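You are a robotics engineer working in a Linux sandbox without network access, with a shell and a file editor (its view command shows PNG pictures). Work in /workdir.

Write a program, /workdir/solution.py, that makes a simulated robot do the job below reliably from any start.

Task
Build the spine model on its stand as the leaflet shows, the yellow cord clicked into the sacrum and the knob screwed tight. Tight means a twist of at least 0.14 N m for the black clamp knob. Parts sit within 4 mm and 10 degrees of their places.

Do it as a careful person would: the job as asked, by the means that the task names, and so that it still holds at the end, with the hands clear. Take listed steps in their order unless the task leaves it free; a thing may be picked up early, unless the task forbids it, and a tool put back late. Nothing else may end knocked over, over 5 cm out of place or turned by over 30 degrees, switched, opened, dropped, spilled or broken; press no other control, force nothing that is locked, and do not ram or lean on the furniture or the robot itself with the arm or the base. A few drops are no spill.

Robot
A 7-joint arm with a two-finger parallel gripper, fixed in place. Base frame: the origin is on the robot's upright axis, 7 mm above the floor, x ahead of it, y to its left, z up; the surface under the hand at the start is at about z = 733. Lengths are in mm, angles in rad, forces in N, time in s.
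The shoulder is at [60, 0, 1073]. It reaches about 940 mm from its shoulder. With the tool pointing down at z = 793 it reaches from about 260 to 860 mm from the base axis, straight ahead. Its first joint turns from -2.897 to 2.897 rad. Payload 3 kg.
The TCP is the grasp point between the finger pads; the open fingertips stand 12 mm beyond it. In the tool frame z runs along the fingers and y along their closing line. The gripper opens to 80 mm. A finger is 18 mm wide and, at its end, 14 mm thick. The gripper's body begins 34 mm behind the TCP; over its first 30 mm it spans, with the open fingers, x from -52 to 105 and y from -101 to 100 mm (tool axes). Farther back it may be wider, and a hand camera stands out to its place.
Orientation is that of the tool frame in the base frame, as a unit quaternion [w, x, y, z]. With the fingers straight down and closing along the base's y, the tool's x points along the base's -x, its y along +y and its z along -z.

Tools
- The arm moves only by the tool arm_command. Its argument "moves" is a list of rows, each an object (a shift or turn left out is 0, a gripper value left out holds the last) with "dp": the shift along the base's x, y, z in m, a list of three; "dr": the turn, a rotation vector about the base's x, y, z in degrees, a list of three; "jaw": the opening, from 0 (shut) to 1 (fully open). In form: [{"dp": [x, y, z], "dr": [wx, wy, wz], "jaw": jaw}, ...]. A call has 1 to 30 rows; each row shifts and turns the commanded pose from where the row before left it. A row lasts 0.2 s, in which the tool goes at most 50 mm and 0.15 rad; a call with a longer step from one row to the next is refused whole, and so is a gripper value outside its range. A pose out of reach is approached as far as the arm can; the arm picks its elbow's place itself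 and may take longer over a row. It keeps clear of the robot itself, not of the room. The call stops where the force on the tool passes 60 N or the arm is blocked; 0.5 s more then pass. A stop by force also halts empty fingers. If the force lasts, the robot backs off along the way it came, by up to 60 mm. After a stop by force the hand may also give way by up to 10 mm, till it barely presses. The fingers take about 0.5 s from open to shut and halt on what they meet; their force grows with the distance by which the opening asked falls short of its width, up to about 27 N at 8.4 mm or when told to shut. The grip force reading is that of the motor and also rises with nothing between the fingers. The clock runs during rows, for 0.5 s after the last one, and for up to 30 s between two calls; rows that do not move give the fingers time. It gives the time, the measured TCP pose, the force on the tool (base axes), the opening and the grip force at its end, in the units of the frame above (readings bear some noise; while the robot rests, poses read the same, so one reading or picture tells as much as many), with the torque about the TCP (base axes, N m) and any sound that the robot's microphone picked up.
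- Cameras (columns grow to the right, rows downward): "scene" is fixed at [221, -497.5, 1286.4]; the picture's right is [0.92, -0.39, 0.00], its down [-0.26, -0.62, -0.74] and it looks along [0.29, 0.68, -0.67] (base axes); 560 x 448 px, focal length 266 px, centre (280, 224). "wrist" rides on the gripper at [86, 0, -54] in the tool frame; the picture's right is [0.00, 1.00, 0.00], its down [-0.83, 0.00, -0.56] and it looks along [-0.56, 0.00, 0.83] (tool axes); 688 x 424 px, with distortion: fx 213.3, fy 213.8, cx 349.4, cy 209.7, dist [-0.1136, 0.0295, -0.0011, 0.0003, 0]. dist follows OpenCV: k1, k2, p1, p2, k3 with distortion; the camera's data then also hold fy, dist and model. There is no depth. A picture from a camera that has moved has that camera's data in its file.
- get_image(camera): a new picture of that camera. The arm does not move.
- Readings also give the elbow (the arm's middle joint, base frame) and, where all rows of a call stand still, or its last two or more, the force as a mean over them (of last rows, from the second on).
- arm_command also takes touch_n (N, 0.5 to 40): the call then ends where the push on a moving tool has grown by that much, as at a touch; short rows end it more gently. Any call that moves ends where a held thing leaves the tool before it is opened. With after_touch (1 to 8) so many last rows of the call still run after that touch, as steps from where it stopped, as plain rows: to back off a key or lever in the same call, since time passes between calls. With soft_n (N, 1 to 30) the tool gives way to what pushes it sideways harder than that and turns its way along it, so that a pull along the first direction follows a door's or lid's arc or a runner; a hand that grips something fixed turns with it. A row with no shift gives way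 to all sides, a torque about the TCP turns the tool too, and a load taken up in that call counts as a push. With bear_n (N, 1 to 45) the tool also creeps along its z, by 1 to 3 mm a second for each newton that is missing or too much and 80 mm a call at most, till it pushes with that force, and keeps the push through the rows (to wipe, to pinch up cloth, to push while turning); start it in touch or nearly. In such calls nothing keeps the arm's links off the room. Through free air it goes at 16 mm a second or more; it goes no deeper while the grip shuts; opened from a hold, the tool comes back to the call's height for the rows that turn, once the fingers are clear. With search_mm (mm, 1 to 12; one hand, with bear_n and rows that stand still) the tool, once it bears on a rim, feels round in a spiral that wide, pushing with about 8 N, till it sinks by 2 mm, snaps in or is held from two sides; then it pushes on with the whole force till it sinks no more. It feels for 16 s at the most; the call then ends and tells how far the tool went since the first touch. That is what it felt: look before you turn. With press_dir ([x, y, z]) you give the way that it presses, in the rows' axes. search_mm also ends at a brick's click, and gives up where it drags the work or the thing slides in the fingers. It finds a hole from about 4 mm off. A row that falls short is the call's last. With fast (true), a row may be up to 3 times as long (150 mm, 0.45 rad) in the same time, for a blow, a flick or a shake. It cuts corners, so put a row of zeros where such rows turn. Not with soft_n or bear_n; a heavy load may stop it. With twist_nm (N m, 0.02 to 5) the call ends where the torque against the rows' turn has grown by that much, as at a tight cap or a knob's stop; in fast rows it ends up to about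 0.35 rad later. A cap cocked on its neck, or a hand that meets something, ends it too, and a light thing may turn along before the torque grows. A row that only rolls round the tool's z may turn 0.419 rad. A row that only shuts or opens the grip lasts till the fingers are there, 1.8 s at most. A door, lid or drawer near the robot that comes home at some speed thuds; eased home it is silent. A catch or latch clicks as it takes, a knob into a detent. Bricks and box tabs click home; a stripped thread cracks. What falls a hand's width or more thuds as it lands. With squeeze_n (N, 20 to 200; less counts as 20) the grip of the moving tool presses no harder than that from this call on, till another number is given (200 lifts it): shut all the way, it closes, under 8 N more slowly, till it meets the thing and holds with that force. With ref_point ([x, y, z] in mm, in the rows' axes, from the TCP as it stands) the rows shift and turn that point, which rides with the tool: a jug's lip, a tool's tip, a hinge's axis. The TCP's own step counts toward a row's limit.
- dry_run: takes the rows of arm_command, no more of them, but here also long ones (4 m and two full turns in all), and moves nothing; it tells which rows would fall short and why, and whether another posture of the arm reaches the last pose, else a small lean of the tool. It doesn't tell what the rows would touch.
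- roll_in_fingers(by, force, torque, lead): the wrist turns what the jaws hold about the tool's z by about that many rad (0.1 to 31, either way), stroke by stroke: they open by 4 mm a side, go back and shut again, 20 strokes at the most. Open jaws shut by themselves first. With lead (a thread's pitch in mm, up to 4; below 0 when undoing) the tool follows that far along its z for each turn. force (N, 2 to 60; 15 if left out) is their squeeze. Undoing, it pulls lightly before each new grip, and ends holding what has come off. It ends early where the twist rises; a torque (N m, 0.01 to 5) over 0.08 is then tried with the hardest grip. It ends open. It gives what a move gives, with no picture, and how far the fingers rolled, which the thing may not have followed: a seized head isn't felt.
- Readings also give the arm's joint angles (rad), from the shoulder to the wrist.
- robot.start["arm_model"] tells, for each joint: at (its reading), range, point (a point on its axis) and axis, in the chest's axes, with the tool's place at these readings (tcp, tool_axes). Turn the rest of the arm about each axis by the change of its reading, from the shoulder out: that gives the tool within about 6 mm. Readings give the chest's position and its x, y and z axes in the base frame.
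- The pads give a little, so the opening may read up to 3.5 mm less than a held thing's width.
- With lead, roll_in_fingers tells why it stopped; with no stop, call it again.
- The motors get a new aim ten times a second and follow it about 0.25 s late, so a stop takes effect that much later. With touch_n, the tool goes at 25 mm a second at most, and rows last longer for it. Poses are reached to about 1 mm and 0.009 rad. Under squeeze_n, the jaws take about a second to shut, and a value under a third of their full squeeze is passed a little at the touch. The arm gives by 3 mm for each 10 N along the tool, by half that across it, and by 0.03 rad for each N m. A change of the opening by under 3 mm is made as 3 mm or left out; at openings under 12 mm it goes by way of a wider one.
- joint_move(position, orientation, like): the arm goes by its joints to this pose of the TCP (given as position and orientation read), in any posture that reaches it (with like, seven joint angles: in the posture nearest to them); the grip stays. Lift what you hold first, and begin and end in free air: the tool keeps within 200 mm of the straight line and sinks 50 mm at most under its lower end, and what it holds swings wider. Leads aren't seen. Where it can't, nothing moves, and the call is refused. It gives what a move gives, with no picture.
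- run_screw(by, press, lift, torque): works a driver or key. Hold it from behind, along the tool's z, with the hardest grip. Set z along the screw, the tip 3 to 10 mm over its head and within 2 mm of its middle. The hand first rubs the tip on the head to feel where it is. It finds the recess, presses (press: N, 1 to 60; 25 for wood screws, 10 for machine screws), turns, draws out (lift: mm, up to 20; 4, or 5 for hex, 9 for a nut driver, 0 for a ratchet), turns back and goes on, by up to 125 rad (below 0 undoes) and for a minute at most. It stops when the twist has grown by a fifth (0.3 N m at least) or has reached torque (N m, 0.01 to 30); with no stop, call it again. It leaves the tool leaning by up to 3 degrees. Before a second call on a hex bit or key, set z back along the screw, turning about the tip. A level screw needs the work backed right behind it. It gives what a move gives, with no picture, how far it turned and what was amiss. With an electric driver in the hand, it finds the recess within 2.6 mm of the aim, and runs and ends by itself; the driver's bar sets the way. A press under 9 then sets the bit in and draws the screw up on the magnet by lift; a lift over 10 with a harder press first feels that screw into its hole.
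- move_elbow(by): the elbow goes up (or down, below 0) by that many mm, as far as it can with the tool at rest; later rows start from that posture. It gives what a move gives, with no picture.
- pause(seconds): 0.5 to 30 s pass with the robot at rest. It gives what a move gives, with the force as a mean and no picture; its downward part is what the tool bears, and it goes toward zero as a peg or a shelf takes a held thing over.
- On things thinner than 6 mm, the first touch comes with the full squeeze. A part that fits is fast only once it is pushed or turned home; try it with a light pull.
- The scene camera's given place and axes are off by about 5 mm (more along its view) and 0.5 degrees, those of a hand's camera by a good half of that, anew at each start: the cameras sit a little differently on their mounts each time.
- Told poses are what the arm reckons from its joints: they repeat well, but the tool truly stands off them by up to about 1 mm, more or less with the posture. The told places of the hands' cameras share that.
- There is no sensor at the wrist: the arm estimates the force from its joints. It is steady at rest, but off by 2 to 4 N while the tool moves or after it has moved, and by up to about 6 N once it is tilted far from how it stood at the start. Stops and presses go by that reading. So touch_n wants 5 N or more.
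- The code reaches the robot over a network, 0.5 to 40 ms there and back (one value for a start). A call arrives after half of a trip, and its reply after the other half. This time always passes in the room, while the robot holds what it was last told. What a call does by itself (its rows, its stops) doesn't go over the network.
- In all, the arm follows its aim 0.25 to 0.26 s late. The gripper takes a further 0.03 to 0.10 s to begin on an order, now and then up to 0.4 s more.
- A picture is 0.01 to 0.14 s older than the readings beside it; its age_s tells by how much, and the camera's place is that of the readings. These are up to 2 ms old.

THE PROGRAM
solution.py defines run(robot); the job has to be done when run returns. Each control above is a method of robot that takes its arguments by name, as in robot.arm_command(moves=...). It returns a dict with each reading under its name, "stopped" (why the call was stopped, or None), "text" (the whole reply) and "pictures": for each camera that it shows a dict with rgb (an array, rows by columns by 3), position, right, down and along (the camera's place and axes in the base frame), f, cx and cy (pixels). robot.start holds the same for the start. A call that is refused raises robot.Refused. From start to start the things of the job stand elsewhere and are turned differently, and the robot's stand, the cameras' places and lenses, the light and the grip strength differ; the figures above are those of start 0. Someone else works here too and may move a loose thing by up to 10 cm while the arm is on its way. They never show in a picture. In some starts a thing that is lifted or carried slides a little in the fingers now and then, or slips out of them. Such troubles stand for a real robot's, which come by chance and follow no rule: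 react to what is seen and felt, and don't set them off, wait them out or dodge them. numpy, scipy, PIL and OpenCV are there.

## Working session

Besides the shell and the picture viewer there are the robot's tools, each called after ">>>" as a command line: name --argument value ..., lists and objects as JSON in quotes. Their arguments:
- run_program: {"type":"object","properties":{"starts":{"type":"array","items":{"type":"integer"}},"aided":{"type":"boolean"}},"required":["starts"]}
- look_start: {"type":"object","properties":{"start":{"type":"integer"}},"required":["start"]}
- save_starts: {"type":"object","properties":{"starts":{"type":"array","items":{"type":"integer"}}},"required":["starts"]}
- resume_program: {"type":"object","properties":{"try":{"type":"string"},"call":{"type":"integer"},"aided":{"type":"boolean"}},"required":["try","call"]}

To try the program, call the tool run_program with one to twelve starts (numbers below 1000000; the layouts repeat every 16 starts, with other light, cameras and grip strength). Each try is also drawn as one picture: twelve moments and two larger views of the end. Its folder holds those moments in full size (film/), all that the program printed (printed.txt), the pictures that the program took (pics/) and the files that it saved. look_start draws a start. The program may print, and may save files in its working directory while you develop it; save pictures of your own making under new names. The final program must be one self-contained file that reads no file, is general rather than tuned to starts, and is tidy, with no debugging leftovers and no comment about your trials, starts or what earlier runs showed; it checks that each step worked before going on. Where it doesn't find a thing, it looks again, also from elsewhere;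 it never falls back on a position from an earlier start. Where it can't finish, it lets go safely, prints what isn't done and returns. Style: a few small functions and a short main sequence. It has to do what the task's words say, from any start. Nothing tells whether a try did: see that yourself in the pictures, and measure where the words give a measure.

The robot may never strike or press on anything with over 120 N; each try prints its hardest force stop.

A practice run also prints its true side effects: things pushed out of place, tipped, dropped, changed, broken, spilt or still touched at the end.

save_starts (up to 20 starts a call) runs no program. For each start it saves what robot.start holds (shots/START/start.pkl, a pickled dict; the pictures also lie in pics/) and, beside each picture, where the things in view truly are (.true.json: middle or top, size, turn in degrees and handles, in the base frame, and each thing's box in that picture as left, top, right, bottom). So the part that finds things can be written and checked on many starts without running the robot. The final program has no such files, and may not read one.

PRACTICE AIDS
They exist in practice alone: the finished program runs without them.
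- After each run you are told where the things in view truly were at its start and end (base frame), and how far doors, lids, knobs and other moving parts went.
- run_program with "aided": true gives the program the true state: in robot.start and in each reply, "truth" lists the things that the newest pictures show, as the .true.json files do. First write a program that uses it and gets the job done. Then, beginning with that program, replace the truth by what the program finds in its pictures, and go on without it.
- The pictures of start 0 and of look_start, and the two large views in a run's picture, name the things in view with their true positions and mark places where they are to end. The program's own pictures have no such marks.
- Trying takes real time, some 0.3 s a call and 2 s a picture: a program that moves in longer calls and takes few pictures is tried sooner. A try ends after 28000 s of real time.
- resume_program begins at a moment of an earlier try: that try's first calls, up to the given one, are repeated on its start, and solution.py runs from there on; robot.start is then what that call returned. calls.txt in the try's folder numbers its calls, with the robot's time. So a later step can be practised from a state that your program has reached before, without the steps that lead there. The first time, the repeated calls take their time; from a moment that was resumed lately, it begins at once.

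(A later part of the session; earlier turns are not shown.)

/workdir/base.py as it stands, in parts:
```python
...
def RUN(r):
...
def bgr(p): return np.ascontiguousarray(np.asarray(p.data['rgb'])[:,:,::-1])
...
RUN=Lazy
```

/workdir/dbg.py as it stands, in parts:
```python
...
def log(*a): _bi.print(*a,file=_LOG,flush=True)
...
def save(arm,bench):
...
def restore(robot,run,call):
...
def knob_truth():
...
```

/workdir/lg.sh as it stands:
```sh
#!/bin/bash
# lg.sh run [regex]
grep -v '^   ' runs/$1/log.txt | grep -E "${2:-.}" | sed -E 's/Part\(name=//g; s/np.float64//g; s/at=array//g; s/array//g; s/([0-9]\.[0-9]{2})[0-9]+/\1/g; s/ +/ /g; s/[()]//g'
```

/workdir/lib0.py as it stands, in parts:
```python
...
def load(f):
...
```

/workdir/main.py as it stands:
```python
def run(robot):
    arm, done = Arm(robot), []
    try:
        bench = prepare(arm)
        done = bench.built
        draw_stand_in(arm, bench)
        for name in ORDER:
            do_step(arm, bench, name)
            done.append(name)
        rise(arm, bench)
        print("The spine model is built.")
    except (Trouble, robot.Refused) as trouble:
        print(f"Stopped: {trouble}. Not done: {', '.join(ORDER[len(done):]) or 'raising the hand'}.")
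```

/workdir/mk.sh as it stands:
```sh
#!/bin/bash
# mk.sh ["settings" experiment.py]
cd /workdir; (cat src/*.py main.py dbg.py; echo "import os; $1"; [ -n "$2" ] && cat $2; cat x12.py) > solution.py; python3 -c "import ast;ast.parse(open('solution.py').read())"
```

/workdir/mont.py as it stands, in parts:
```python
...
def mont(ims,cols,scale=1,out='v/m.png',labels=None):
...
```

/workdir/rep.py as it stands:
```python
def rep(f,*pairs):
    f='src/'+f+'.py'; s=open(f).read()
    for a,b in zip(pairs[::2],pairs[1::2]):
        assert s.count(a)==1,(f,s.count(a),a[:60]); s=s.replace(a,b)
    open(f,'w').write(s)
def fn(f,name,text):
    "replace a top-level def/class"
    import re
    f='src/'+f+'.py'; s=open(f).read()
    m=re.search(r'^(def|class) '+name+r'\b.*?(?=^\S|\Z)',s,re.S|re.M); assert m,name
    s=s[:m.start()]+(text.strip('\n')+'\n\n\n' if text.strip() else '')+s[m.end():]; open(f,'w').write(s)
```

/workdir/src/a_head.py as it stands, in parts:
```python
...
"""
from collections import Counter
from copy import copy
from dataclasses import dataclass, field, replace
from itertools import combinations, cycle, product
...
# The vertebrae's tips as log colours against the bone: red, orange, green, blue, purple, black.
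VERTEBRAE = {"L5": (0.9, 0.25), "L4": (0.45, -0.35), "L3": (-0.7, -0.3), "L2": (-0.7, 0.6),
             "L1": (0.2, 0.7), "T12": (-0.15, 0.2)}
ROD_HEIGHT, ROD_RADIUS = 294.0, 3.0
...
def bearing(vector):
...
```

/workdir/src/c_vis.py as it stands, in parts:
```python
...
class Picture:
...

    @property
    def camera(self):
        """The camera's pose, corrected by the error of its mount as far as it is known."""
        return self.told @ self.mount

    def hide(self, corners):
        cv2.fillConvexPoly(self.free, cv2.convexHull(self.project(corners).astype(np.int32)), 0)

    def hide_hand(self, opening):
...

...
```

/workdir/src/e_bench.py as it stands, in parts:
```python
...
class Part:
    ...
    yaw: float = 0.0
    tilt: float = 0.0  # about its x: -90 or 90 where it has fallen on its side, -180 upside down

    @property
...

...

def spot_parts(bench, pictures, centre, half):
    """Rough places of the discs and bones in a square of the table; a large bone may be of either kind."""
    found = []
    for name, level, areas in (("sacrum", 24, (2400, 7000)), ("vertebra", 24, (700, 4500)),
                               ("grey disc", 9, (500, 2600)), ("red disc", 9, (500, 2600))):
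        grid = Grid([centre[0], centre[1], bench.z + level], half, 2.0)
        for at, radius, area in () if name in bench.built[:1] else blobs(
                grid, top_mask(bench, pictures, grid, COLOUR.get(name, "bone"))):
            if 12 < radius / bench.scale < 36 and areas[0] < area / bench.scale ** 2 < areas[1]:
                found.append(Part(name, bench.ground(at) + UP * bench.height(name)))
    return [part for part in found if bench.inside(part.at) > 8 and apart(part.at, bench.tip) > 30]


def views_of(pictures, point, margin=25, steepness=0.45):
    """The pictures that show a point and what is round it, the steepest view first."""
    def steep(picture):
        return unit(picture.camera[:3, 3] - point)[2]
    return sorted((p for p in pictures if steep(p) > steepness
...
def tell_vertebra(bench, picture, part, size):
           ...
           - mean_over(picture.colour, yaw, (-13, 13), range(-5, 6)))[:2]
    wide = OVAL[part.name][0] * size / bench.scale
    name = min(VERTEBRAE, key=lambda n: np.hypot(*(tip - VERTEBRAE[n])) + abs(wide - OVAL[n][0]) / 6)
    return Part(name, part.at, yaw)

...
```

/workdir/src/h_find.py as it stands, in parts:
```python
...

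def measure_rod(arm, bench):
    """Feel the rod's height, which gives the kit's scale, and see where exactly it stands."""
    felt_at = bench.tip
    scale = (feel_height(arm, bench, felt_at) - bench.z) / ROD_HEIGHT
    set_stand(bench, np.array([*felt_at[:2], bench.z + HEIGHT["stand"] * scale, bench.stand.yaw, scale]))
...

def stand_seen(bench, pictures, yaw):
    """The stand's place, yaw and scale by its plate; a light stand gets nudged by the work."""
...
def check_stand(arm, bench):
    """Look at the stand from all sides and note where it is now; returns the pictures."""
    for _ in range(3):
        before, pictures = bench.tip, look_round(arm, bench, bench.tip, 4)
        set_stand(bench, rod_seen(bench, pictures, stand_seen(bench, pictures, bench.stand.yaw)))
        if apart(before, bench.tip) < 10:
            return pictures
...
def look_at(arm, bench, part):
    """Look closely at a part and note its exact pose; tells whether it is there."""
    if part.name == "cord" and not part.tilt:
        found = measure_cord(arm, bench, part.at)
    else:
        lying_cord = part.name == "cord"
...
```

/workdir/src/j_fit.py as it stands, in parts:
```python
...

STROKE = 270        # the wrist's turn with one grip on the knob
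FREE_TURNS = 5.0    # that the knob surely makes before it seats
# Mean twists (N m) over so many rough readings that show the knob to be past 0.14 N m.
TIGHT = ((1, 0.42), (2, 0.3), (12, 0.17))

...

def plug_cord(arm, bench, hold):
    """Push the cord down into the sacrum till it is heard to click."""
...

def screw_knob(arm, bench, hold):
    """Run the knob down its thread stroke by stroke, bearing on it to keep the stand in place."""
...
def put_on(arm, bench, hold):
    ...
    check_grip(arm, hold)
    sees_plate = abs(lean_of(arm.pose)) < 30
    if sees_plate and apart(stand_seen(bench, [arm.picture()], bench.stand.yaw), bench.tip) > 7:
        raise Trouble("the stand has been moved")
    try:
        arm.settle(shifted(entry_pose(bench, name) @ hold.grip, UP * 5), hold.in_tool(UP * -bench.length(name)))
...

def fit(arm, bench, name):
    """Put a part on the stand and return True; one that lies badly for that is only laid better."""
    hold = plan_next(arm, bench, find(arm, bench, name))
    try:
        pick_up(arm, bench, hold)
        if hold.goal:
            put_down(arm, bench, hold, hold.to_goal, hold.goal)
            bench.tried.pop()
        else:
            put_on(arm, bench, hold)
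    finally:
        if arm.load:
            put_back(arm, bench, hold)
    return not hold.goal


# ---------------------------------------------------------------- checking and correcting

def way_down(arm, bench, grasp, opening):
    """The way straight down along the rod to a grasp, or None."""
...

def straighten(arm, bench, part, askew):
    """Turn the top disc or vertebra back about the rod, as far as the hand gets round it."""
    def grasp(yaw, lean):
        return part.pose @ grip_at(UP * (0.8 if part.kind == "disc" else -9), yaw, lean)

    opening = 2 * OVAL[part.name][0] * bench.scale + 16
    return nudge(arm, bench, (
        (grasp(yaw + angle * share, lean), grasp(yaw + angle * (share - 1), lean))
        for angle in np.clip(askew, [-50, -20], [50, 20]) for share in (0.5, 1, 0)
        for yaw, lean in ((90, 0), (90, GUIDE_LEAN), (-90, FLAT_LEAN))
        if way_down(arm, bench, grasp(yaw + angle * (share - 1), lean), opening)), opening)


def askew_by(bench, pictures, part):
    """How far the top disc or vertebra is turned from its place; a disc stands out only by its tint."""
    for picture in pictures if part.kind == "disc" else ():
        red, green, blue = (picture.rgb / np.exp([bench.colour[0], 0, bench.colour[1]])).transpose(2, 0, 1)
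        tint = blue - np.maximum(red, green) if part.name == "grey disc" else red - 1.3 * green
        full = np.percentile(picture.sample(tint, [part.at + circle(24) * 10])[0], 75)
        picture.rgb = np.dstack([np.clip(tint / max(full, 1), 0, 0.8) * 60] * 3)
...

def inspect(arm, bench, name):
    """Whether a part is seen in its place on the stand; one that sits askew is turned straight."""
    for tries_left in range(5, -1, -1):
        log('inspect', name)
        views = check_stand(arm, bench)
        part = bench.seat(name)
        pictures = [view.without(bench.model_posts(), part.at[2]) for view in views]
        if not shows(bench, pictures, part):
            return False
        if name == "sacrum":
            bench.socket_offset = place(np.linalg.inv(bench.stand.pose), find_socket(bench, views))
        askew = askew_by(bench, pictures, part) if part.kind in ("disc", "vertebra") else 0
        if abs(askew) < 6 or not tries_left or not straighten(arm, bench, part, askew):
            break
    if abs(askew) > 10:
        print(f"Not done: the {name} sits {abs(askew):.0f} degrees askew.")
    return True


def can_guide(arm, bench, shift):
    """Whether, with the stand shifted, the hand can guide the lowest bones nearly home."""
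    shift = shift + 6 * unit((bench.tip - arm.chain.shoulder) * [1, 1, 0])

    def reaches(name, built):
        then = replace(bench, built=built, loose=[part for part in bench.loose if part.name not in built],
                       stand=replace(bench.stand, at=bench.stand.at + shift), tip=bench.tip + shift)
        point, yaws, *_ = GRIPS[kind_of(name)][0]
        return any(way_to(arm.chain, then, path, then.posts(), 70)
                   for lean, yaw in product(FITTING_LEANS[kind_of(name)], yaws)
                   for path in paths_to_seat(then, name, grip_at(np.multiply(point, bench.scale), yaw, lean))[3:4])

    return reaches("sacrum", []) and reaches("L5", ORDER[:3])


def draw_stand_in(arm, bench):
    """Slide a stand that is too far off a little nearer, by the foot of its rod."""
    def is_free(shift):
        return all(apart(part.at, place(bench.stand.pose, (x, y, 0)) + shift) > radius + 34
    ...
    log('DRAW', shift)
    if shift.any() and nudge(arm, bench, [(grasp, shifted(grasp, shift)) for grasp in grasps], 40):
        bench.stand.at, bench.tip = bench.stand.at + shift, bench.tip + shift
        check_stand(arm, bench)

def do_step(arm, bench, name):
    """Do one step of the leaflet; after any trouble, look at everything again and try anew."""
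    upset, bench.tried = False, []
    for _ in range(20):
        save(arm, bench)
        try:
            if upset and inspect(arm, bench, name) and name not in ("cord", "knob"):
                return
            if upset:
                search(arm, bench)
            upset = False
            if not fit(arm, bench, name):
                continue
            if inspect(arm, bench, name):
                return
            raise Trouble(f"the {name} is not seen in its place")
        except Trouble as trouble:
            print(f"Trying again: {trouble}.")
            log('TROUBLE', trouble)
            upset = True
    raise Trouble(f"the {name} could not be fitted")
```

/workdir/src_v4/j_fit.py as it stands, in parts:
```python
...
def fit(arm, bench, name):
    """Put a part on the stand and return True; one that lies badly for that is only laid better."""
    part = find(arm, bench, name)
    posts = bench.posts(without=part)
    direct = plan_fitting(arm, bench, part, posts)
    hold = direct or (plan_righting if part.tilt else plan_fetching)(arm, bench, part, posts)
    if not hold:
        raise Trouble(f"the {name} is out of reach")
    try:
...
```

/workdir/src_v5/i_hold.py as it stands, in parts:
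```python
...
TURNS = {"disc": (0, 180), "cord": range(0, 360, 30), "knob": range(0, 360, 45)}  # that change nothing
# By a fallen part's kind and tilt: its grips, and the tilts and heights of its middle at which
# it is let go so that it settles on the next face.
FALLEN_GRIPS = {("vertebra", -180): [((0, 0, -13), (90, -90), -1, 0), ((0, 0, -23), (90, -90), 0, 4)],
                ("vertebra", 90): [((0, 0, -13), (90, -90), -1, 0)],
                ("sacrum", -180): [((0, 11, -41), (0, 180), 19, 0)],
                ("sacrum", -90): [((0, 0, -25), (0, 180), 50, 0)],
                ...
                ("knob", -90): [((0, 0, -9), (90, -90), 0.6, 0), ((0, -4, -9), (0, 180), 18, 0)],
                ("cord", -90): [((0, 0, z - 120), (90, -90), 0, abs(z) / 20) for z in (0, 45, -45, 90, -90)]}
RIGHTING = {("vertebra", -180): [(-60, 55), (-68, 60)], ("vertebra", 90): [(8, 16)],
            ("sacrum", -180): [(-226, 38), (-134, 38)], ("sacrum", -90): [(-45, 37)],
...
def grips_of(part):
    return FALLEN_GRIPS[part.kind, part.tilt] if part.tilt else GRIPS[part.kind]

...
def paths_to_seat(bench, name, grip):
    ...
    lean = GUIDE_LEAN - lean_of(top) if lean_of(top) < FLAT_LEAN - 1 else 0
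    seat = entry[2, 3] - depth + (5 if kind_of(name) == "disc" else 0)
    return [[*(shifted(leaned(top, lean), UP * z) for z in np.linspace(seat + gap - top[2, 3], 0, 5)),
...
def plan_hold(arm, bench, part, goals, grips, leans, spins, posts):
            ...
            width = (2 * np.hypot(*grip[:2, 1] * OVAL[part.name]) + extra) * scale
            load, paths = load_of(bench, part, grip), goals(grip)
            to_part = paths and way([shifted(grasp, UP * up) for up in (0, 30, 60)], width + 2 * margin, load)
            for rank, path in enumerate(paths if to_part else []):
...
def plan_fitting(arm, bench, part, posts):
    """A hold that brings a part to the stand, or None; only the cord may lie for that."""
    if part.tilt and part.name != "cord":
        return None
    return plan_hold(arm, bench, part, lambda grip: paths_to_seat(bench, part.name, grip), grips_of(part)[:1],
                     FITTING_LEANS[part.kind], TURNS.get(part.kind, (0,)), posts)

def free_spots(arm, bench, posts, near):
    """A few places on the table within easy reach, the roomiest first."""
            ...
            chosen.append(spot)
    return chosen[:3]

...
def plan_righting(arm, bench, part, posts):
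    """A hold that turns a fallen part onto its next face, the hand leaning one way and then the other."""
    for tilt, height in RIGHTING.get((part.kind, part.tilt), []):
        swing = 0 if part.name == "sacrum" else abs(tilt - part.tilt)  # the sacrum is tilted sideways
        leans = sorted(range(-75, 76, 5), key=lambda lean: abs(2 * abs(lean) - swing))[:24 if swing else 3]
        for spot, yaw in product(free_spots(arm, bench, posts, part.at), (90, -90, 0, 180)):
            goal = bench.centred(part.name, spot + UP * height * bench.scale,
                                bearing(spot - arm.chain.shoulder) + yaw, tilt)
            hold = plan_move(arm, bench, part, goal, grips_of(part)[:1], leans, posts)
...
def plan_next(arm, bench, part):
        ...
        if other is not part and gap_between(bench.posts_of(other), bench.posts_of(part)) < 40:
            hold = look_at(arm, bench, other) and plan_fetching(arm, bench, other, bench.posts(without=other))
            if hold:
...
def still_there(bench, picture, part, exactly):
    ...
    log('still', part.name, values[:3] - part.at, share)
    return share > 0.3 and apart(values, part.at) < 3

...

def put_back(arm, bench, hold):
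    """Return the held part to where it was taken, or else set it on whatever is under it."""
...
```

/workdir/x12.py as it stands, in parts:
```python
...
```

```bash
cd /workdir && cp -r src src_v6 && cat > e1.py <<'EOF'
from rep import *
rep('a_head','''VERTEBRAE = {"L5": (0.9, 0.25), "L4": (0.45, -0.35), "L3": (-0.7, -0.3), "L2": (-0.7, 0.6),
             "L1": (0.2, 0.7), "T12": (-0.15, 0.2)}''','''VERTEBRAE = {"L5": (0.85, 0.1), "L4": (0.48, -0.5), "L3": (-0.65, -0.35), "L2": (-0.5, 0.63),
             "L1": (0.26, 0.73), "T12": (-0.07, 0.16)}''',
'from collections import Counter\n','from collections import Counter\nfrom contextlib import contextmanager\n')
rep('e_bench','''    wide = OVAL[part.name][0] * size / bench.scale
    name = min(VERTEBRAE, key=lambda n: np.hypot(*(tip - VERTEBRAE[n])) + abs(wide - OVAL[n][0]) / 6)
''','''    seen = np.append(tip, OVAL[part.name][0] * size / bench.scale + 0.2)
    doubts = 0.12, 0.25, np.linalg.norm(picture.camera[:3, 3] - part.at) / 300
    name = min(VERTEBRAE, key=lambda n: np.linalg.norm((seen - (*VERTEBRAE[n], OVAL[n][0])) / doubts))
''')
rep('i_hold','return share > 0.3 and apart(values, part.at) < 3','return share > 0.2 and apart(values, part.at) < 4.5',
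'''seat = entry[2, 3] - depth + (5 if kind_of(name) == "disc" else 0)''','''seat = entry[2, 3] - depth + 5  # pressed home, it would turn the part under it''')
fn('h_find','stand_seen','''
def plate_seen(bench, pictures, turned=0.0):
    """The stand's place, yaw and scale by its plate, and the share of the plate's edge that was found."""
    values, share = fit_outline(pictures, plate_model(), [*bench.stand.at, bench.stand.yaw + turned, bench.scale],
                                [0, 1, 3], (12, 6, 3, 2))
    log('stand', values[:2] - bench.tip[:2], round(values[3] - bench.stand.yaw, 1), round(share, 2))
    return values, share
''')
rep('h_find','''    """Look at the stand from all sides and note where it is now; returns the pictures."""''',
'''    """Look at the light stand from all sides and note where it is now; returns the pictures."""''',
'''        set_stand(bench, rod_seen(bench, pictures, stand_seen(bench, pictures, bench.stand.yaw)))
''','''        plate, share = plate_seen(bench, pictures)
        if share < 0.4:
            plate = find_stand(bench, pictures, bench.stand.at, 240, [0, 1, 3])
        set_stand(bench, rod_seen(bench, pictures, plate))
''')
rep('j_fit','''STROKE = 270        # the wrist's turn with one grip on the knob
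FREE_TURNS = 5.0    # that the knob surely makes before it seats
''','''STROKE = 270        # the wrist's turn with one grip on the knob
FREE_STROKES = 5    # that the knob surely makes before it seats
''','TIGHT = ((1, 0.42), (2, 0.3), (12, 0.17))','TIGHT = ((3, 0.28), (12, 0.17))')
fn('j_fit','plug_cord','''
def clicked(arm):
    return "snap" in arm.sounds or "click" in arm.sounds


def push_home(arm):
    """Push the held cord down till it is heard to click."""
    lowest = arm.pose[2, 3] - 26
    while not clicked(arm):
        if arm.reply["force"][2] > 50 or arm.pose[2, 3] < lowest:
            raise Trouble("the cord did not click in")
        arm.shift(UP * -3, 1)


def plug_cord(arm, bench, hold):
    level, arm.sounds = hold.to_goal.poses[0][2, 3], ""
    feed(arm, bench, hold, arm.pose[2, 3] - 15, 1.5, 8, 5)
    arm.shift(UP * (level + 4 - arm.pose[2, 3]), 2, touch_n=15)
    if hold.part.tilt:  # off the table it could only be taken by the very fingertips
        arm.jaws(hold.opening(4))
        arm.shift(unit(arm.pose[:3, 2] * [1, 1, 0]) * 7, 2)
        arm.jaws(0)
    push_home(arm)
    let_go(arm, hold)
''')
fn('j_fit','tighten','''
def stand_turned_by(arm, bench):
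    """Note the stand's yaw; returns how far it has turned clockwise since the last look."""
    before, (plate, share) = bench.stand.yaw, plate_seen(bench, [arm.picture()], -2)
    bench.stand.yaw = plate[3] if share > 0.3 else before
    return before - bench.stand.yaw


def tighten(arm, bench, twists):
    """Turn the knob on by a stroke in small steps; tells whether it came tight.

    Then the twist stays over the idle one, stops the hand, or turns the stand though that is held down."""
    lowest = arm.pose[2, 3] - 3.5
    for _ in range(STROKE // 10):
        idle, stopped = np.median(twists), not arm.roll(10, 2.6, twist_nm=0.35)
        twists.append(idle + 0.4 if stand_turned_by(arm, bench) > 6 or stopped else arm.reply["moment"][2])
        log('tighten', int(stopped), round(twists[-1] - idle, 2), round(bench.stand.yaw, 1), round(arm.pose[2, 3] - lowest, 1), arm.reply['force'], knob_truth())
        if any(np.mean(twists[-count:]) > idle + twist for count, twist in TIGHT):
            return True
        if arm.pose[2, 3] < lowest:  # the fingers are sliding down the knob
            break
        if stopped:  # which has also ended the push
            arm.shift(UP * -7, 2.6)
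    return False
''')
fn('j_fit','screw_knob','''
def screw_down(arm, bench):
    """Run the knob down its thread stroke by stroke, bearing on it to keep the stand in place."""
    width, twists = 2 * OVAL["knob"][0] * bench.scale, []
    for stroke in range(18):
        arm.shift(UP * (bench.seat("knob").at[2] + 12 - arm.pose[2, 3]))
        arm.roll(np.degrees(arm.chain.low[6] + 0.35 - arm.joints[6]))
        arm.settle(hand_pose(bench.seat("knob").at, bearing(arm.pose[:3, 1]) - 90))
        arm.jaws(0)
        if arm.opening < width - 6:
            raise Trouble("the knob is not on the rod")
        rest = arm.reply
        arm.shift(UP * -10, 2.6)
        twists += [rest["moment"][2], arm.reply["moment"][2]]
        if stroke < FREE_STROKES:
            arm.roll(STROKE)
        log('stroke', stroke, arm.reply['moment'][2], round(arm.pose[2, 3] - bench.seat("knob").at[2], 1), arm.reply['force'], arm.picture() and knob_truth())
        tight = stroke >= FREE_STROKES and tighten(arm, bench, twists)
        arm.shift(UP * np.clip((arm.reply["force"][2] - rest["force"][2]) / 2.6, 0, 10), 2.6)
        arm.jaws(width + 12)
        if tight:
            return
    raise Trouble("the knob did not come tight")


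def screw_knob(arm, bench, hold):
    feed(arm, bench, hold, hold.to_goal.poses[0][2, 3], 1.5, 8, 5.5)
    let_go(arm, hold)
    screw_down(arm, bench)
''')
rep('j_fit','''    sees_plate = abs(lean_of(arm.pose)) < 30
    if sees_plate and apart(stand_seen(bench, [arm.picture()], bench.stand.yaw), bench.tip) > 7:
        raise Trouble("the stand has been moved")
''','''    if abs(lean_of(arm.pose)) < 30:  # else the camera looks past the plate
        plate, share = plate_seen(bench, [arm.picture()])
        if share < 0.25 or apart(plate, bench.tip) > 15:
            raise Trouble("the stand has been moved")
''')
fn('j_fit','fit','''
def fit(arm, bench, name):
    """Put a part on the stand; one that lies badly for that is first laid better."""
    for _ in range(6):
        hold = plan_next(arm, bench, find(arm, bench, name))
        try:
            pick_up(arm, bench, hold)
            if not hold.goal:
                return put_on(arm, bench, hold)
            put_down(arm, bench, hold, hold.to_goal, hold.goal)
            bench.tried = []
        finally:
            if arm.load:
                put_back(arm, bench, hold)
    raise Trouble(f"the {name} does not come to lie well")
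''')
fn('j_fit','way_down','''
def way_down(arm, bench, grasps, opening):
    """The way straight down along the rod to the first of these grasps that is in reach, or None."""
    for grasp in grasps:
        heights = np.linspace(0, bench.tip[2] + 60 - grasp[2, 3], 6)
        way = way_to(arm.chain, bench, [shifted(grasp, UP * up) for up in heights], bench.posts(), opening)
        if way:
            return way
    return None
''')
fn('j_fit','nudge','''
@contextmanager
def reaching_down(arm, bench, way, opening):
    """Feel down a way with open fingers; when the work there is done, open them and rise again."""
    if not way:
        raise Trouble("the hand does not get at the stand")
    arm.jaws(opening)
    travel(arm, bench, way)
    arm.settle(way.poses[-2], within=0.8)
    try:
        if not arm.line(way.poses[0], 5, touch_n=12):
            raise Trouble("the hand met something on its way down")
        arm.settle(way.poses[0])
        yield
    finally:
        arm.jaws(opening)
        arm.shift(UP * (way.poses[-2][2, 3] - arm.pose[2, 3]), 20)
''')
fn('j_fit','straighten','''
def straighten(arm, bench, part, askew):
    """Lift the top disc or vertebra a little and turn it back, as far as the hand gets round the rod."""
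    def grasp(yaw, lean):
        return part.pose @ grip_at(UP * (0.8 if part.kind == "disc" else -9), yaw, lean)

    opening = 2 * OVAL[part.name][0] * bench.scale + 16
    for angle in np.clip(askew, [-50, -20], [50, 20]):
        way = way_down(arm, bench, (
            grasp(yaw + angle * share, lean) for share in (0.5, 1, 0)
            for yaw, lean in ((90, 0), (90, GUIDE_LEAN - 8), (90, GUIDE_LEAN), (-90, FLAT_LEAN))
            if way_down(arm, bench, [grasp(yaw + angle * (share - 1), lean)], opening)), opening)
        if way:
            break
    with reaching_down(arm, bench, way, opening):
        arm.jaws(0)
        arm.shift(UP * 3)
        arm.line(upright(bench.tip, -angle) @ shifted(arm.pose, -bench.tip), 3, 0.03)
''')
fn('j_fit','inspect','''
def inspect(arm, bench, name):
    """Whether a part is seen in its place on the stand; one that sits askew is turned straight."""
    for allowed in (5, 6, 7, 8, 9, 180):
        log('inspect', name)
        views = check_stand(arm, bench)
        part = bench.seat(name)
        pictures = [view.without(bench.model_posts(), part.at[2]) for view in views]
        if not shows(bench, pictures, part):
            return False
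        if name == "sacrum":
            bench.socket_offset = place(np.linalg.inv(bench.stand.pose), find_socket(bench, views))
        askew = askew_by(bench, pictures, part) if part.kind in ("disc", "vertebra") else 0
        if abs(askew) < allowed:
            break
        try:
            straighten(arm, bench, part, askew)
        except Trouble as trouble:
            print(f"The {name} was not straightened: {trouble}.")
    if abs(askew) > 10:
        print(f"Not done: the {name} sits {abs(askew):.0f} degrees askew.")
    return True


def fasten(arm, bench, name):
    """Finish with a cord or a knob that has been left in its place but may not be fast."""
    top, azimuth = bench.seat(name).at, bearing(bench.tip - arm.chain.shoulder)
    if name == "knob":
        grasps = (hand_pose(top + UP * 12, azimuth + yaw) for yaw in (0, 90, -90))
        with reaching_down(arm, bench, way_down(arm, bench, grasps, 42), 42):
            screw_down(arm, bench)
    elif name == "cord" and not clicked(arm):
        grasps = (grip_at(top - UP * 15, bench.stand.yaw + yaw, lean) for lean in LEANS for yaw in (90, -90))
        with reaching_down(arm, bench, way_down(arm, bench, grasps, 60), 60):
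            arm.jaws(0)
            push_home(arm)
''')
rep('j_fit','''    if shift.any() and nudge(arm, bench, [(grasp, shifted(grasp, shift)) for grasp in grasps], 40):
''','''    way = shift.any() and way_down(arm, bench, grasps, 40)
    if way:
        with reaching_down(arm, bench, way, 40):
            arm.jaws(0)
            arm.shift(shift, 3)
''')
fn('j_fit','do_step','''
def do_step(arm, bench, name):
    """Do one step of the leaflet; after any trouble, look at everything again and try anew."""
    bench.tried = []
    for attempt in range(10):
        save(arm, bench)
        try:
            if attempt and inspect(arm, bench, name):
                return fasten(arm, bench, name)
            if attempt:
                search(arm, bench)
            fit(arm, bench, name)
            if not inspect(arm, bench, name):
                raise Trouble(f"the {name} is not seen in its place")
            return
        except Trouble as trouble:
            print(f"Trying again: {trouble}.")
            log('TROUBLE', trouble)
    raise Trouble(f"the {name} could not be fitted")
''')
EOF
python3 e1.py && cat > t1.py <<'EOF'
from tq import *
for r in sorted(glob.glob('runs/029*')):
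    r=r[5:]; d=pickle.load(open(f'runs/{r}/bench.pkl','rb'))
    if len(d['built'])<14: continue
    d['loose']=[]; d['stand']=Part(**d['stand'][0]); d.pop('rod_offset',0); b=Bench(**d)
    P=RUN(r); T=[t for m in P.meta for t in m['truth'] or [] if 'knob' in t['name']]
    print(r, round(b.seat('knob').at[2],1), round(b.tip[2],1), round(T[-1]['centre'][2]+9*b.scale,1), T[-1]['size'], round(b.scale,3))
EOF
python3 t1.py
```

```text
029_start80 1037.1 1031.0 1036.1 [28.0, 28.0, 18.0] 1.011
029_start82 1049.9 1043.8 1051.2 [28.0, 28.0, 18.0] 1.018
029_start83 1043.4 1037.3 1043.1 [28.0, 28.0, 18.0] 1.014
029_start84 1049.3 1043.2 1049.2 [29.0, 29.0, 18.0] 1.023
029_start86 1045.3 1039.2 1044.1 [28.0, 28.0, 18.0] 1.014
029_start90 1023.2 1017.6 1023.4 [26.0, 26.0, 17.0] 0.937
029_start91 1012.8 1007.2 1013.3 [26.0, 26.0, 17.0] 0.926
029_start95 1037.1 1031.1 1036.9 [28.0, 28.0, 18.0] 0.994
```

```bash
cd /workdir && cat tf.py; grep -nE "^(STEP|TROUBLE)" runs/029_start94/log.txt | sed -n 10,22p; cat > t2.py <<'EOF'
from tq import *
r='029_start94'; P=RUN(r)
X=lines(r,'^parts',7); print([(x[0][0],x[0][-1]) for x in X[:6]])
ks=[x[0] for x in X if x[0][-1]>129][:3]; ks=sorted(set(sum(ks,[])))
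T=[t for k in ks for t in P.meta[k]['truth'] or [] if 'L1' in t['name']][-1]; print(T)
ims=[]
for k in ks:
    p=P[k]; u,v=p.project(T['centre']).astype(int)
    if 30<u<650 and 30<v<300: ims.append(cv2.resize(bgr(p)[v-30:v+30,u-30:u+30],None,fx=4,fy=4,interpolation=cv2.INTER_CUBIC)); print(k,end=' ')
mont(ims[:10],5)
EOF
python3 t2.py
```

```text
from base import *
import re
def crop(p,at,half,size=300):
    c=p.project(np.array(at,float)); d=np.linalg.norm(np.array(at)-p.camera[:3,3]); r=half*213/d
    M=np.array([[size/2/r,0,size/2-c[0]*size/2/r],[0,size/2/r,size/2-c[1]*size/2/r]])
    return cv2.warpAffine(bgr(p),M,(size,size),flags=cv2.INTER_CUBIC)
if __name__=='__main__':
    for r in sorted(glob.glob('runs/0[12]*')):
        try: meta=pickle.load(open(r+'/pics.pkl','rb'))
        except Exception: continue
        seen={}
        for k,m in enumerate(meta):
            for t in m.get('truth') or []:
                if t.get('tilt',0)>20 and t['centre'][2]<800 and 'leaf' not in t['name']: seen.setdefault((t['name'],t['tilt'],tuple(int(c) for c in t['centre'])),[]).append(k)
        sl=re.findall(r'the (.*) slipped',open(r+'/printed.txt').read())
        if seen or sl: print(r,sl,{k:(v[0],v[-1],len(v)) for k,v in seen.items()})
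579:STEP 8 call 434
641:STEP 9 call 480
719:STEP 10 call 537
780:STEP 11 call 582
799:TROUBLE the L1 slipped out of the fingers
800:STEP 11 call 596
1001:TROUBLE the L1 was not found
1002:STEP 11 call 760
1203:TROUBLE the L1 was not found
1204:STEP 11 call 924
1405:TROUBLE the L1 was not found
1406:STEP 11 call 1088
1607:TROUBLE the L1 was not found
[(0, 5), (133, 139), (139, 145), (145, 151), (152, 158), (158, 164)]Traceback (most recent call last):
  File "/workdir/t2.py", line 5, in <module>
    T=[t for k in ks for t in P.meta[k]['truth'] or [] if 'L1' in t['name']][-1]; print(T)
      ~~~~~~~~~~~~~~~~~~~~~~~~~~~~~~~~~~~~~~~~~~~~~~~~~~~~~~~~~~~~~~~~~~~~~~^^^^
IndexError: list index out of range
```

View /workdir/v/m.png

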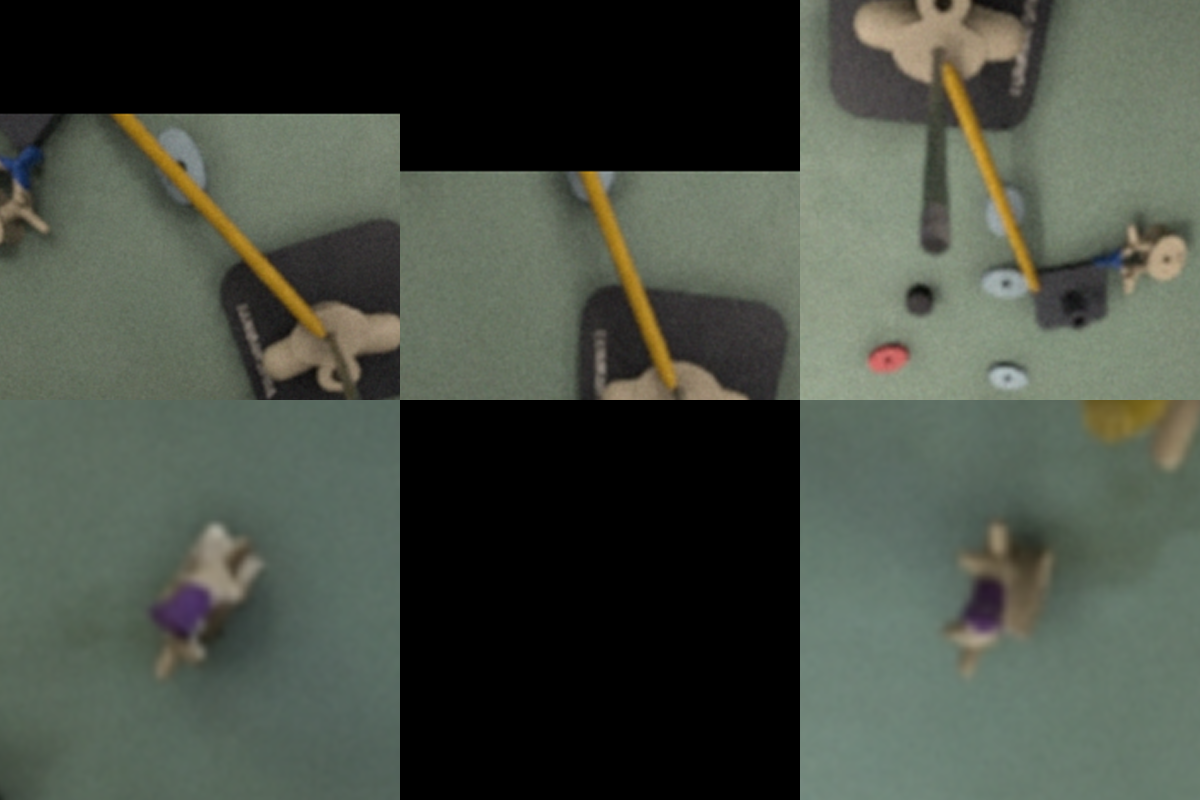

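```bash
cd /workdir && cat > t2.py <<'EOF'
from tq import *
r='029_start94'; P=RUN(r); b=STATE(r,596)
X=lines(r,'^parts',7)
print(set(t['name'] for m in P.meta for t in m['truth'] or []))
T=[t for m in P.meta for t in m['truth'] or [] if 'purple' in t['name']][-1]; print(T)
ims=[]
for x in X[1:5]:
    pics=[P[k].without(b.model_posts(),b.stand.at[2]) for k in x[0]]
    g=Grid([*T['centre'][:2],b.z+24],80,2.0)
    bone=top_mask(b,pics,g,'bone'); tab=top_mask(b,pics,g,'table')
    m=ndimage.binary_dilation(bone,iterations=5)&~tab
    print(x[0],[(np.round(a-T['centre']),round(r_),ar) for a,r_,ar in blobs(g,bone)],[(np.round(a-T['centre']),round(r_),ar) for a,r_,ar in blobs(g,m)])
    ims.append(cv2.resize(np.dstack([bone,m,~tab]).astype(np.uint8)*255,(240,240),interpolation=cv2.INTER_NEAREST))
mont(ims,4)
EOF
python3 t2.py
```

```text
{'model sacrum', 'red tipped vertebra', 'grey spinal disc', 'black tipped vertebra', 'black clamp knob', 'red spinal disc', 'blue tipped vertebra', 'yellow spinal cord rod', 'model stand', 'purple tipped vertebra', 'green tipped vertebra', 'orange tipped vertebra'}
{'name': 'purple tipped vertebra', 'centre': [363.0, 481.0, 784.0], 'size': [74.0, 80.0, 32.0], 'yaw': -156.0, 'tilt': 90, 'foot_top_z': [733.0, 834.0]}
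[133, 134, 135, 136, 137, 138, 139] [] [(array([-12.,  -4., -15.]), 17, np.float64(1248.0))]
[139, 140, 141, 142, 143, 144, 145] [(array([-14.,  -7., -15.]), 13, np.float64(632.0))] [(array([-10.,  -4., -15.]), 17, np.float64(1304.0))]
[145, 146, 147, 148, 149, 150, 151] [(array([-14.,  -8., -15.]), 12, np.float64(624.0))] [(array([ -8.,  -5., -15.]), 19, np.float64(1384.0)), (array([  9.,   5., -15.]), 10, np.float64(44.0)), (array([ 12.,   9., -15.]), 10, np.float64(152.0))]
[152, 153, 154, 155, 156, 157, 158] [] [(array([-10.,  -6., -15.]), 16, np.float64(1056.0))]
```

View /workdir/v/m.png

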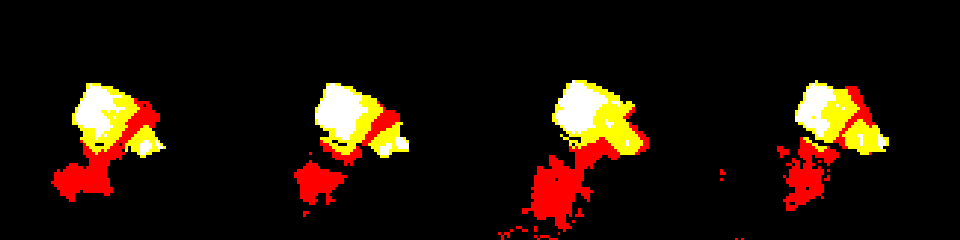

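```bash
cd /workdir && cat > e2.py <<'EOF'
from rep import *
rep('e_bench','''    tilt: float = 0.0  # about its x: -90 or 90 where it has fallen on its side, -180 upside down
''','''    tilt: float = 0.0  # about its x: -90 or 90 on its side, -180 upside down, any other if it leans
''','''    @property
    def pose(self):
        return pose_of(self.at, turn("z", self.yaw) @ turn("x", self.tilt))
''','''    @property
    def posture(self):
        return self.kind, "leaning" if self.tilt % 90 else self.tilt

    @property
    def pose(self):
        return pose_of(self.at, turn("z", self.yaw) @ turn("x", self.tilt))
''')
fn('e_bench','spot_parts','''
def spot_parts(bench, pictures, centre, half):
    """Rough places of the discs and bones in a square of the table; a large bone may be of either kind."""
    def spot(name, level, areas, shaded=False):
        grid = Grid([centre[0], centre[1], bench.z + level], half, 2.0)
        mask = top_mask(bench, pictures, grid, COLOUR.get(name, "bone"))
        if shaded:
            mask = ndimage.binary_dilation(mask, iterations=5) & ~top_mask(bench, pictures, grid, "table")
        return [Part(name, bench.ground(at) + UP * bench.height(name)) for at, radius, area in blobs(grid, mask)
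                if 12 < radius / bench.scale < 36 and areas[0] < area / bench.scale ** 2 < areas[1]
                and bench.inside(at) > 8 and apart(at, bench.tip) > 30]

    found = ([] if bench.built else spot("sacrum", 24, (2400, 7000))) + spot("vertebra", 24, (700, 4500))
    standing = [part for part in spot("vertebra", 24, (700, 2500), shaded=True)
                if all(apart(part.at, other.at) > 65 for other in [bench.stand, *found])]
    return found + spot("grey disc", 9, (500, 2600)) + spot("red disc", 9, (500, 2600)) + standing
''')
rep('h_find','''    if part.name == "cord" and not part.tilt:
        found = measure_cord(arm, bench, part.at)
    else:''','''    if part.posture == ("cord", 0):
        found = measure_cord(arm, bench, part.at)
    elif part.posture == ("cord", "leaning") and bench.propped(part):
        found = part  # it will be laid flat and measured then
    else:''',
'''            measure_rod(arm, bench)
            return bench
''','''            measure_rod(arm, bench)
            draw_stand_in(arm, bench)
            return bench
''')
s=open('main.py').read(); open('main.py','w').write(s.replace('        draw_stand_in(arm, bench)\n',''))
rep('i_hold','''# By a fallen part's kind and tilt: its grips,''','''# By a fallen part's posture: its grips,''',
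'''                ("vertebra", 90): [((0, 0, -13), (90, -90), -1, 0)],
''','',
'''for z in (0, 45, -45, 90, -90)]}''','''for z in (0, 45, -45, 90, -90)],
                ("cord", "leaning"): [((0, y, z - 115), (90, -90), 0, abs(z) / 20 + (4 - y) / 4)
                                      for z in (0, 35, -35, 70, -70) for y in (4, 0)]}''',
''' ("vertebra", 90): [(8, 16)],''',''' ("cord", "leaning"): [(-90, 10)],''',
'FALLEN_GRIPS[part.kind, part.tilt]','FALLEN_GRIPS[part.posture]',
'RIGHTING.get((part.kind, part.tilt), [])','RIGHTING.get(part.posture, [])',
'''            load, paths = load_of(bench, part, grip), goals(grip)
''','''            fouls_hand = part.name == "cord" and part.tilt and abs(grip[2, 2]) > 0.4
            load, paths = load_of(bench, part, grip), [] if fouls_hand else goals(grip)
''',
'''    if part.tilt and part.name != "cord":
        return None
    return plan_hold''','''    if part.tilt and part.posture != ("cord", -90):
        return None
    return plan_hold''',
'''def free_spots(arm, bench, posts, near):''','''def free_spots(arm, bench, posts, near, count=3):''','return chosen[:3]','return chosen[:count]',
'''    if part.name == "cord" and not part.tilt:
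        return None
    under''','''    if part.name == "cord" and part.tilt != -90:
        return None
    under''',
'''        for spot, yaw in product(free_spots(arm, bench, posts, part.at), (90, -90, 0, 180)):
            goal = bench.centred(part.name, spot + UP * height * bench.scale,
                                bearing''','''        spots = free_spots(arm, bench, posts, part.at, 8 if part.name == "cord" else 3)
        for spot, yaw in product(spots, (90, -90, 0, 180)):
            goal = bench.centred(part.name, spot + UP * height * bench.scale,
                                 bearing''',
'''    if part.name == "cord" and not part.tilt:
        bench.fixed''','''    if part.posture == ("cord", 0):
        bench.fixed''',
'''def put_back(arm, bench, hold):''','''def topple(arm, bench, part):
    """Ease over a vertebra that has come to stand on its front, if possible onto its lower face."""
    arch = bench.ground(bench.middle(part)) + UP * 54
    starts = [(arch + part.pose[:3, 2] * side, bearing(part.pose[:3, 2]) + yaw)
              for side in (50, -50) for yaw in (0, 180, 90, -90)]
    arm.jaws(12)
    if go_to(arm, bench, (hand_pose(*start) for start in starts)) is None:
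        raise Trouble("a fallen vertebra is out of reach")
    arm.shift((arch - arm.pose[:3, 3]) * 1.4, 4, touch_n=12)
    arm.shift(UP * 60, 15)
    search(arm, bench)


def put_back(arm, bench, hold):''')
rep('j_fit','''        hold = plan_next(arm, bench, find(arm, bench, name))
''','''        part = find(arm, bench, name)
        if part.posture == ("vertebra", 90):
            topple(arm, bench, part)
            continue
        hold = plan_next(arm, bench, part)
''')
rep('i_hold','''            hold = look_at(arm, bench, other) and plan_fetching''','''            hold = look_at(arm, bench, other) and plan_fetching''',
'''    if part.name == "cord" and part.tilt != -90:
        return None''','''    if part.posture in (("cord", 0), ("cord", "leaning"), ("vertebra", 90)):
        return None''')
EOF
python3 e2.py; cat > x16.py <<'EOF'
def run(robot):
    arm,bench=restore(robot,FROM,CALL)
    if UPSET: check_stand(arm,bench); search(arm,bench)
    for name in ORDER[len(bench.built):][:N]:
        do_step(arm,bench,name); bench.built.append(name); log('DONE',name)
    rise(arm,bench)
_fails=[0]
def print(*a):
    log('PRINT',*a); _bi.print(*a); _fails[0]+=1
    if _fails[0]==4: raise Trouble('too many')
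EOF
./mk.sh "FROM='029_start94'; CALL=596; UPSET=1; N=4" x16.py; grep -nE "^(STEP|TROUBLE)" runs/029_start92/log.txt | head -5
```

```text
82:STEP 0 call 70
143:STEP 1 call 112
172:TROUBLE the cord slipped out of the fingers
173:STEP 1 call 135
435:TROUBLE the cord was not found
```

>>> resume_program --try "029_start94" --call 596 --aided true

```text
start 94: the program ran to its end; ended at 2499 s after 987 calls; force stops 0; side effects: none; picture: runs/030_start94/film.png
truly, at the start (base frame, mm): model stand middle [584.0, 491.0, 896.0], turned 34.0 degrees; model sacrum middle [315.0, 530.0, 771.0], turned 32.0 degrees; grey spinal disc middle [666.0, 381.0, 750.0], turned -70.0 degrees; red tipped vertebra middle [442.0, 765.0, 761.0], turned 107.0 degrees; red spinal disc middle [617.0, -45.0, 750.0], turned -119.0 degrees; orange tipped vertebra middle [323.0, 706.0, 761.0], turned 161.0 degrees; grey spinal disc middle [838.0, 71.0, 750.0], turned -92.0 degrees; green tipped vertebra middle [740.0, 308.0, 761.0], turned -139.0 degrees; grey spinal disc middle [663.0, 106.0, 750.0], turned 25.0 degrees; blue tipped vertebra middle [621.0, 261.0, 761.0], turned -39.0 degrees; grey spinal disc middle [410.0, 293.0, 750.0], turned -32.0 degrees; purple tipped vertebra middle [341.0, 392.0, 761.0], turned -147.0 degrees; grey spinal disc middle [458.0, 219.0, 750.0], turned 74.0 degrees; black tipped vertebra middle [465.0, 582.0, 761.0], turned -116.0 degrees; yellow spinal cord rod middle [808.0, 147.0, 875.0], turned 32.0 degrees; black clamp knob middle [869.0, -94.0, 754.0], turned -72.0 degrees
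truly, at the end (base frame, mm): model stand middle [586.0, 490.0, 896.0], turned 35.0 degrees; model sacrum middle [584.0, 491.0, 787.0], turned 35.0 degrees; red tipped vertebra middle [579.0, 500.0, 839.0], turned 36.0 degrees; orange tipped vertebra middle [578.0, 500.0, 876.0], turned 37.0 degrees; grey spinal disc middle [838.0, 71.0, 750.0], turned -92.0 degrees; green tipped vertebra middle [579.0, 501.0, 912.0], turned 34.0 degrees; grey spinal disc middle [592.0, 482.0, 965.0], turned 38.0 degrees; blue tipped vertebra middle [578.0, 501.0, 949.0], turned 35.0 degrees; purple tipped vertebra middle [166.0, 565.0, 775.0], turned -37.0 degrees; black tipped vertebra middle [465.0, 582.0, 761.0], turned -116.0 degrees; yellow spinal cord rod middle [575.0, 504.0, 902.0], turned 67.0 degrees; black clamp knob middle [869.0, -94.0, 754.0], turned -72.0 degrees; spine model leaflet middle [753.0, 714.0, 877.0], turned -61.0 degrees
Trying again: the L1 does not come to lie well.
Trying again: the L1 does not come to lie well.
Trying again: the L1 was not found.
Trying again: the L1 was not found.
CRASH ~~~~~^^^^^^^^^^^^^^^^^^^^^^^^^^^^^
  File "solution.py", line 2064, in print
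    if _fails[0]==4: raise Trouble('too many')
                     ^^^^^^^^^^^^^^^^^^^^^^^^^
<run_path>.Trouble: too many
```

```bash
cd /workdir; ./lg.sh 030_start94 "^(look_at|lying|parts|PRINT)" | cut -c1-230 | head -24; cat > t3.py <<'EOF'
from tq import *
r='030_start94'; P=RUN(r); last=None
for k,m in enumerate(P.meta):
    for t in m['truth'] or []:
        if 'purple' in t['name'] and (t['centre'],t['yaw'],t['tilt'])!=last: last=(t['centre'],t['yaw'],t['tilt']); print(k,last)
X=lines(r,'^look_at'); ims=[]
for ks,l in X[:8]:
    p=P[ks[0]]; T=tr(p,'purple')
    if T: ims.append(crop(p,T[0][0],70,280))
mont(ims,4)
EOF
python3 t3.py
```

```text
parts ['T12', 'grey', 'knob'] ['vertebra', [353.4 , 476.6 , 772.06], yaw=0.0, tilt=0.0]
parts ['T12', 'grey', 'T12', 'knob'] []
look_at 'T12', [443.17, 593.14, 772.06], yaw=245.11, tilt=0.0 'T12', [442.15, 594.15, 772.06], yaw=244.16, tilt=0.0
lying T12 9.71 38.28 -387 -269
look_at 'T12', [344.52, 477.91, 772.06], yaw=95.77, tilt=0.0 'T12', [340.22, 464.73, 763.84], yaw=310.0, tilt=90
parts ['T12', 'grey', 'knob'] ['grey disc', [355.33, 532.89, 755.62], yaw=0.0, tilt=0.0, 'vertebra', [382.62, 490. , 772.06], yaw=0.0, tilt=0.0]
parts ['T12', 'grey', 'knob'] ['vertebra', [377.38, 488.38, 772.06], yaw=0.0, tilt=0.0, 'grey disc', [357.23, 531.69, 755.62], yaw=0.0, tilt=0.0]
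parts ['T12', 'grey', 'knob'] ['vertebra', [376.71, 488. , 772.06], yaw=0.0, tilt=0.0, 'grey disc', [353.83, 534.5 , 755.62], yaw=0.0, tilt=0.0]
lying vertebra 7.22 62.19 -454 -389
look_at 'vertebra', [376.71, 488. , 772.06], yaw=0.0, tilt=0.0 'vertebra', [392.96, 480.78, 763.84], yaw=388.0, tilt=90
parts ['T12', 'grey', 'knob'] ['vertebra', [372.43, 516.43, 772.06], yaw=0.0, tilt=0.0]
parts ['T12', 'grey', 'knob'] ['vertebra', [371.33, 514.78, 772.06], yaw=0.0, tilt=0.0]
parts ['T12', 'grey', 'knob'] ['vertebra', [370.75, 514.5 , 772.06], yaw=0.0, tilt=0.0]
lying vertebra 7.95 62.78 -449 -443
look_at 'vertebra', [370.75, 514.5 , 772.06], yaw=0.0, tilt=0.0 'vertebra', [384.22, 511.23, 763.84], yaw=406.0, tilt=90
parts ['T12', 'grey', 'knob'] ['vertebra', [354.18, 541.45, 772.06], yaw=0.0, tilt=0.0]
parts ['T12', 'grey', 'knob'] ['vertebra', [354.2 , 542.4 , 772.06], yaw=0.0, tilt=0.0]
parts ['T12', 'grey', 'knob'] ['vertebra', [354. , 542.67, 772.06], yaw=0.0, tilt=0.0]
lying vertebra 7.59 62.59 -478 -393
look_at 'vertebra', [354. , 542.67, 772.06], yaw=0.0, tilt=0.0 'vertebra', [370.83, 543.9 , 763.84], yaw=416.0, tilt=90
parts ['T12', 'grey', 'knob'] ['vertebra', [332.6 , 558.2 , 772.06], yaw=0.0, tilt=0.0]
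parts ['T12', 'grey', 'knob'] ['vertebra', [332.53, 557.07, 772.06], yaw=0.0, tilt=0.0]
parts ['T12', 'grey', 'knob'] ['vertebra', [332.15, 558.15, 772.06], yaw=0.0, tilt=0.0]
lying vertebra 7.27 63.80 -487 -451
0 ([363.0, 481.0, 784.0], -156.0, 90)
18 ([399.0, 498.0, 775.0], -158.0, 90)
37 ([385.0, 528.0, 775.0], -141.0, 90)
56 ([367.0, 561.0, 775.0], -130.0, 90)
75 ([338.0, 580.0, 775.0], -108.0, 90)
94 ([306.0, 588.0, 775.0], -92.0, 90)
113 ([272.0, 587.0, 775.0], -75.0, 90)
154 ([239.0, 575.0, 775.0], -55.0, 90)
173 ([212.0, 553.0, 775.0], -35.0, 90)
192 ([196.0, 525.0, 775.0], -19.0, 90)
211 ([177.0, 490.0, 775.0], -6.0, 90)
230 ([164.0, 528.0, 775.0], -14.0, 90)
268 ([166.0, 565.0, 775.0], -37.0, 90)
```

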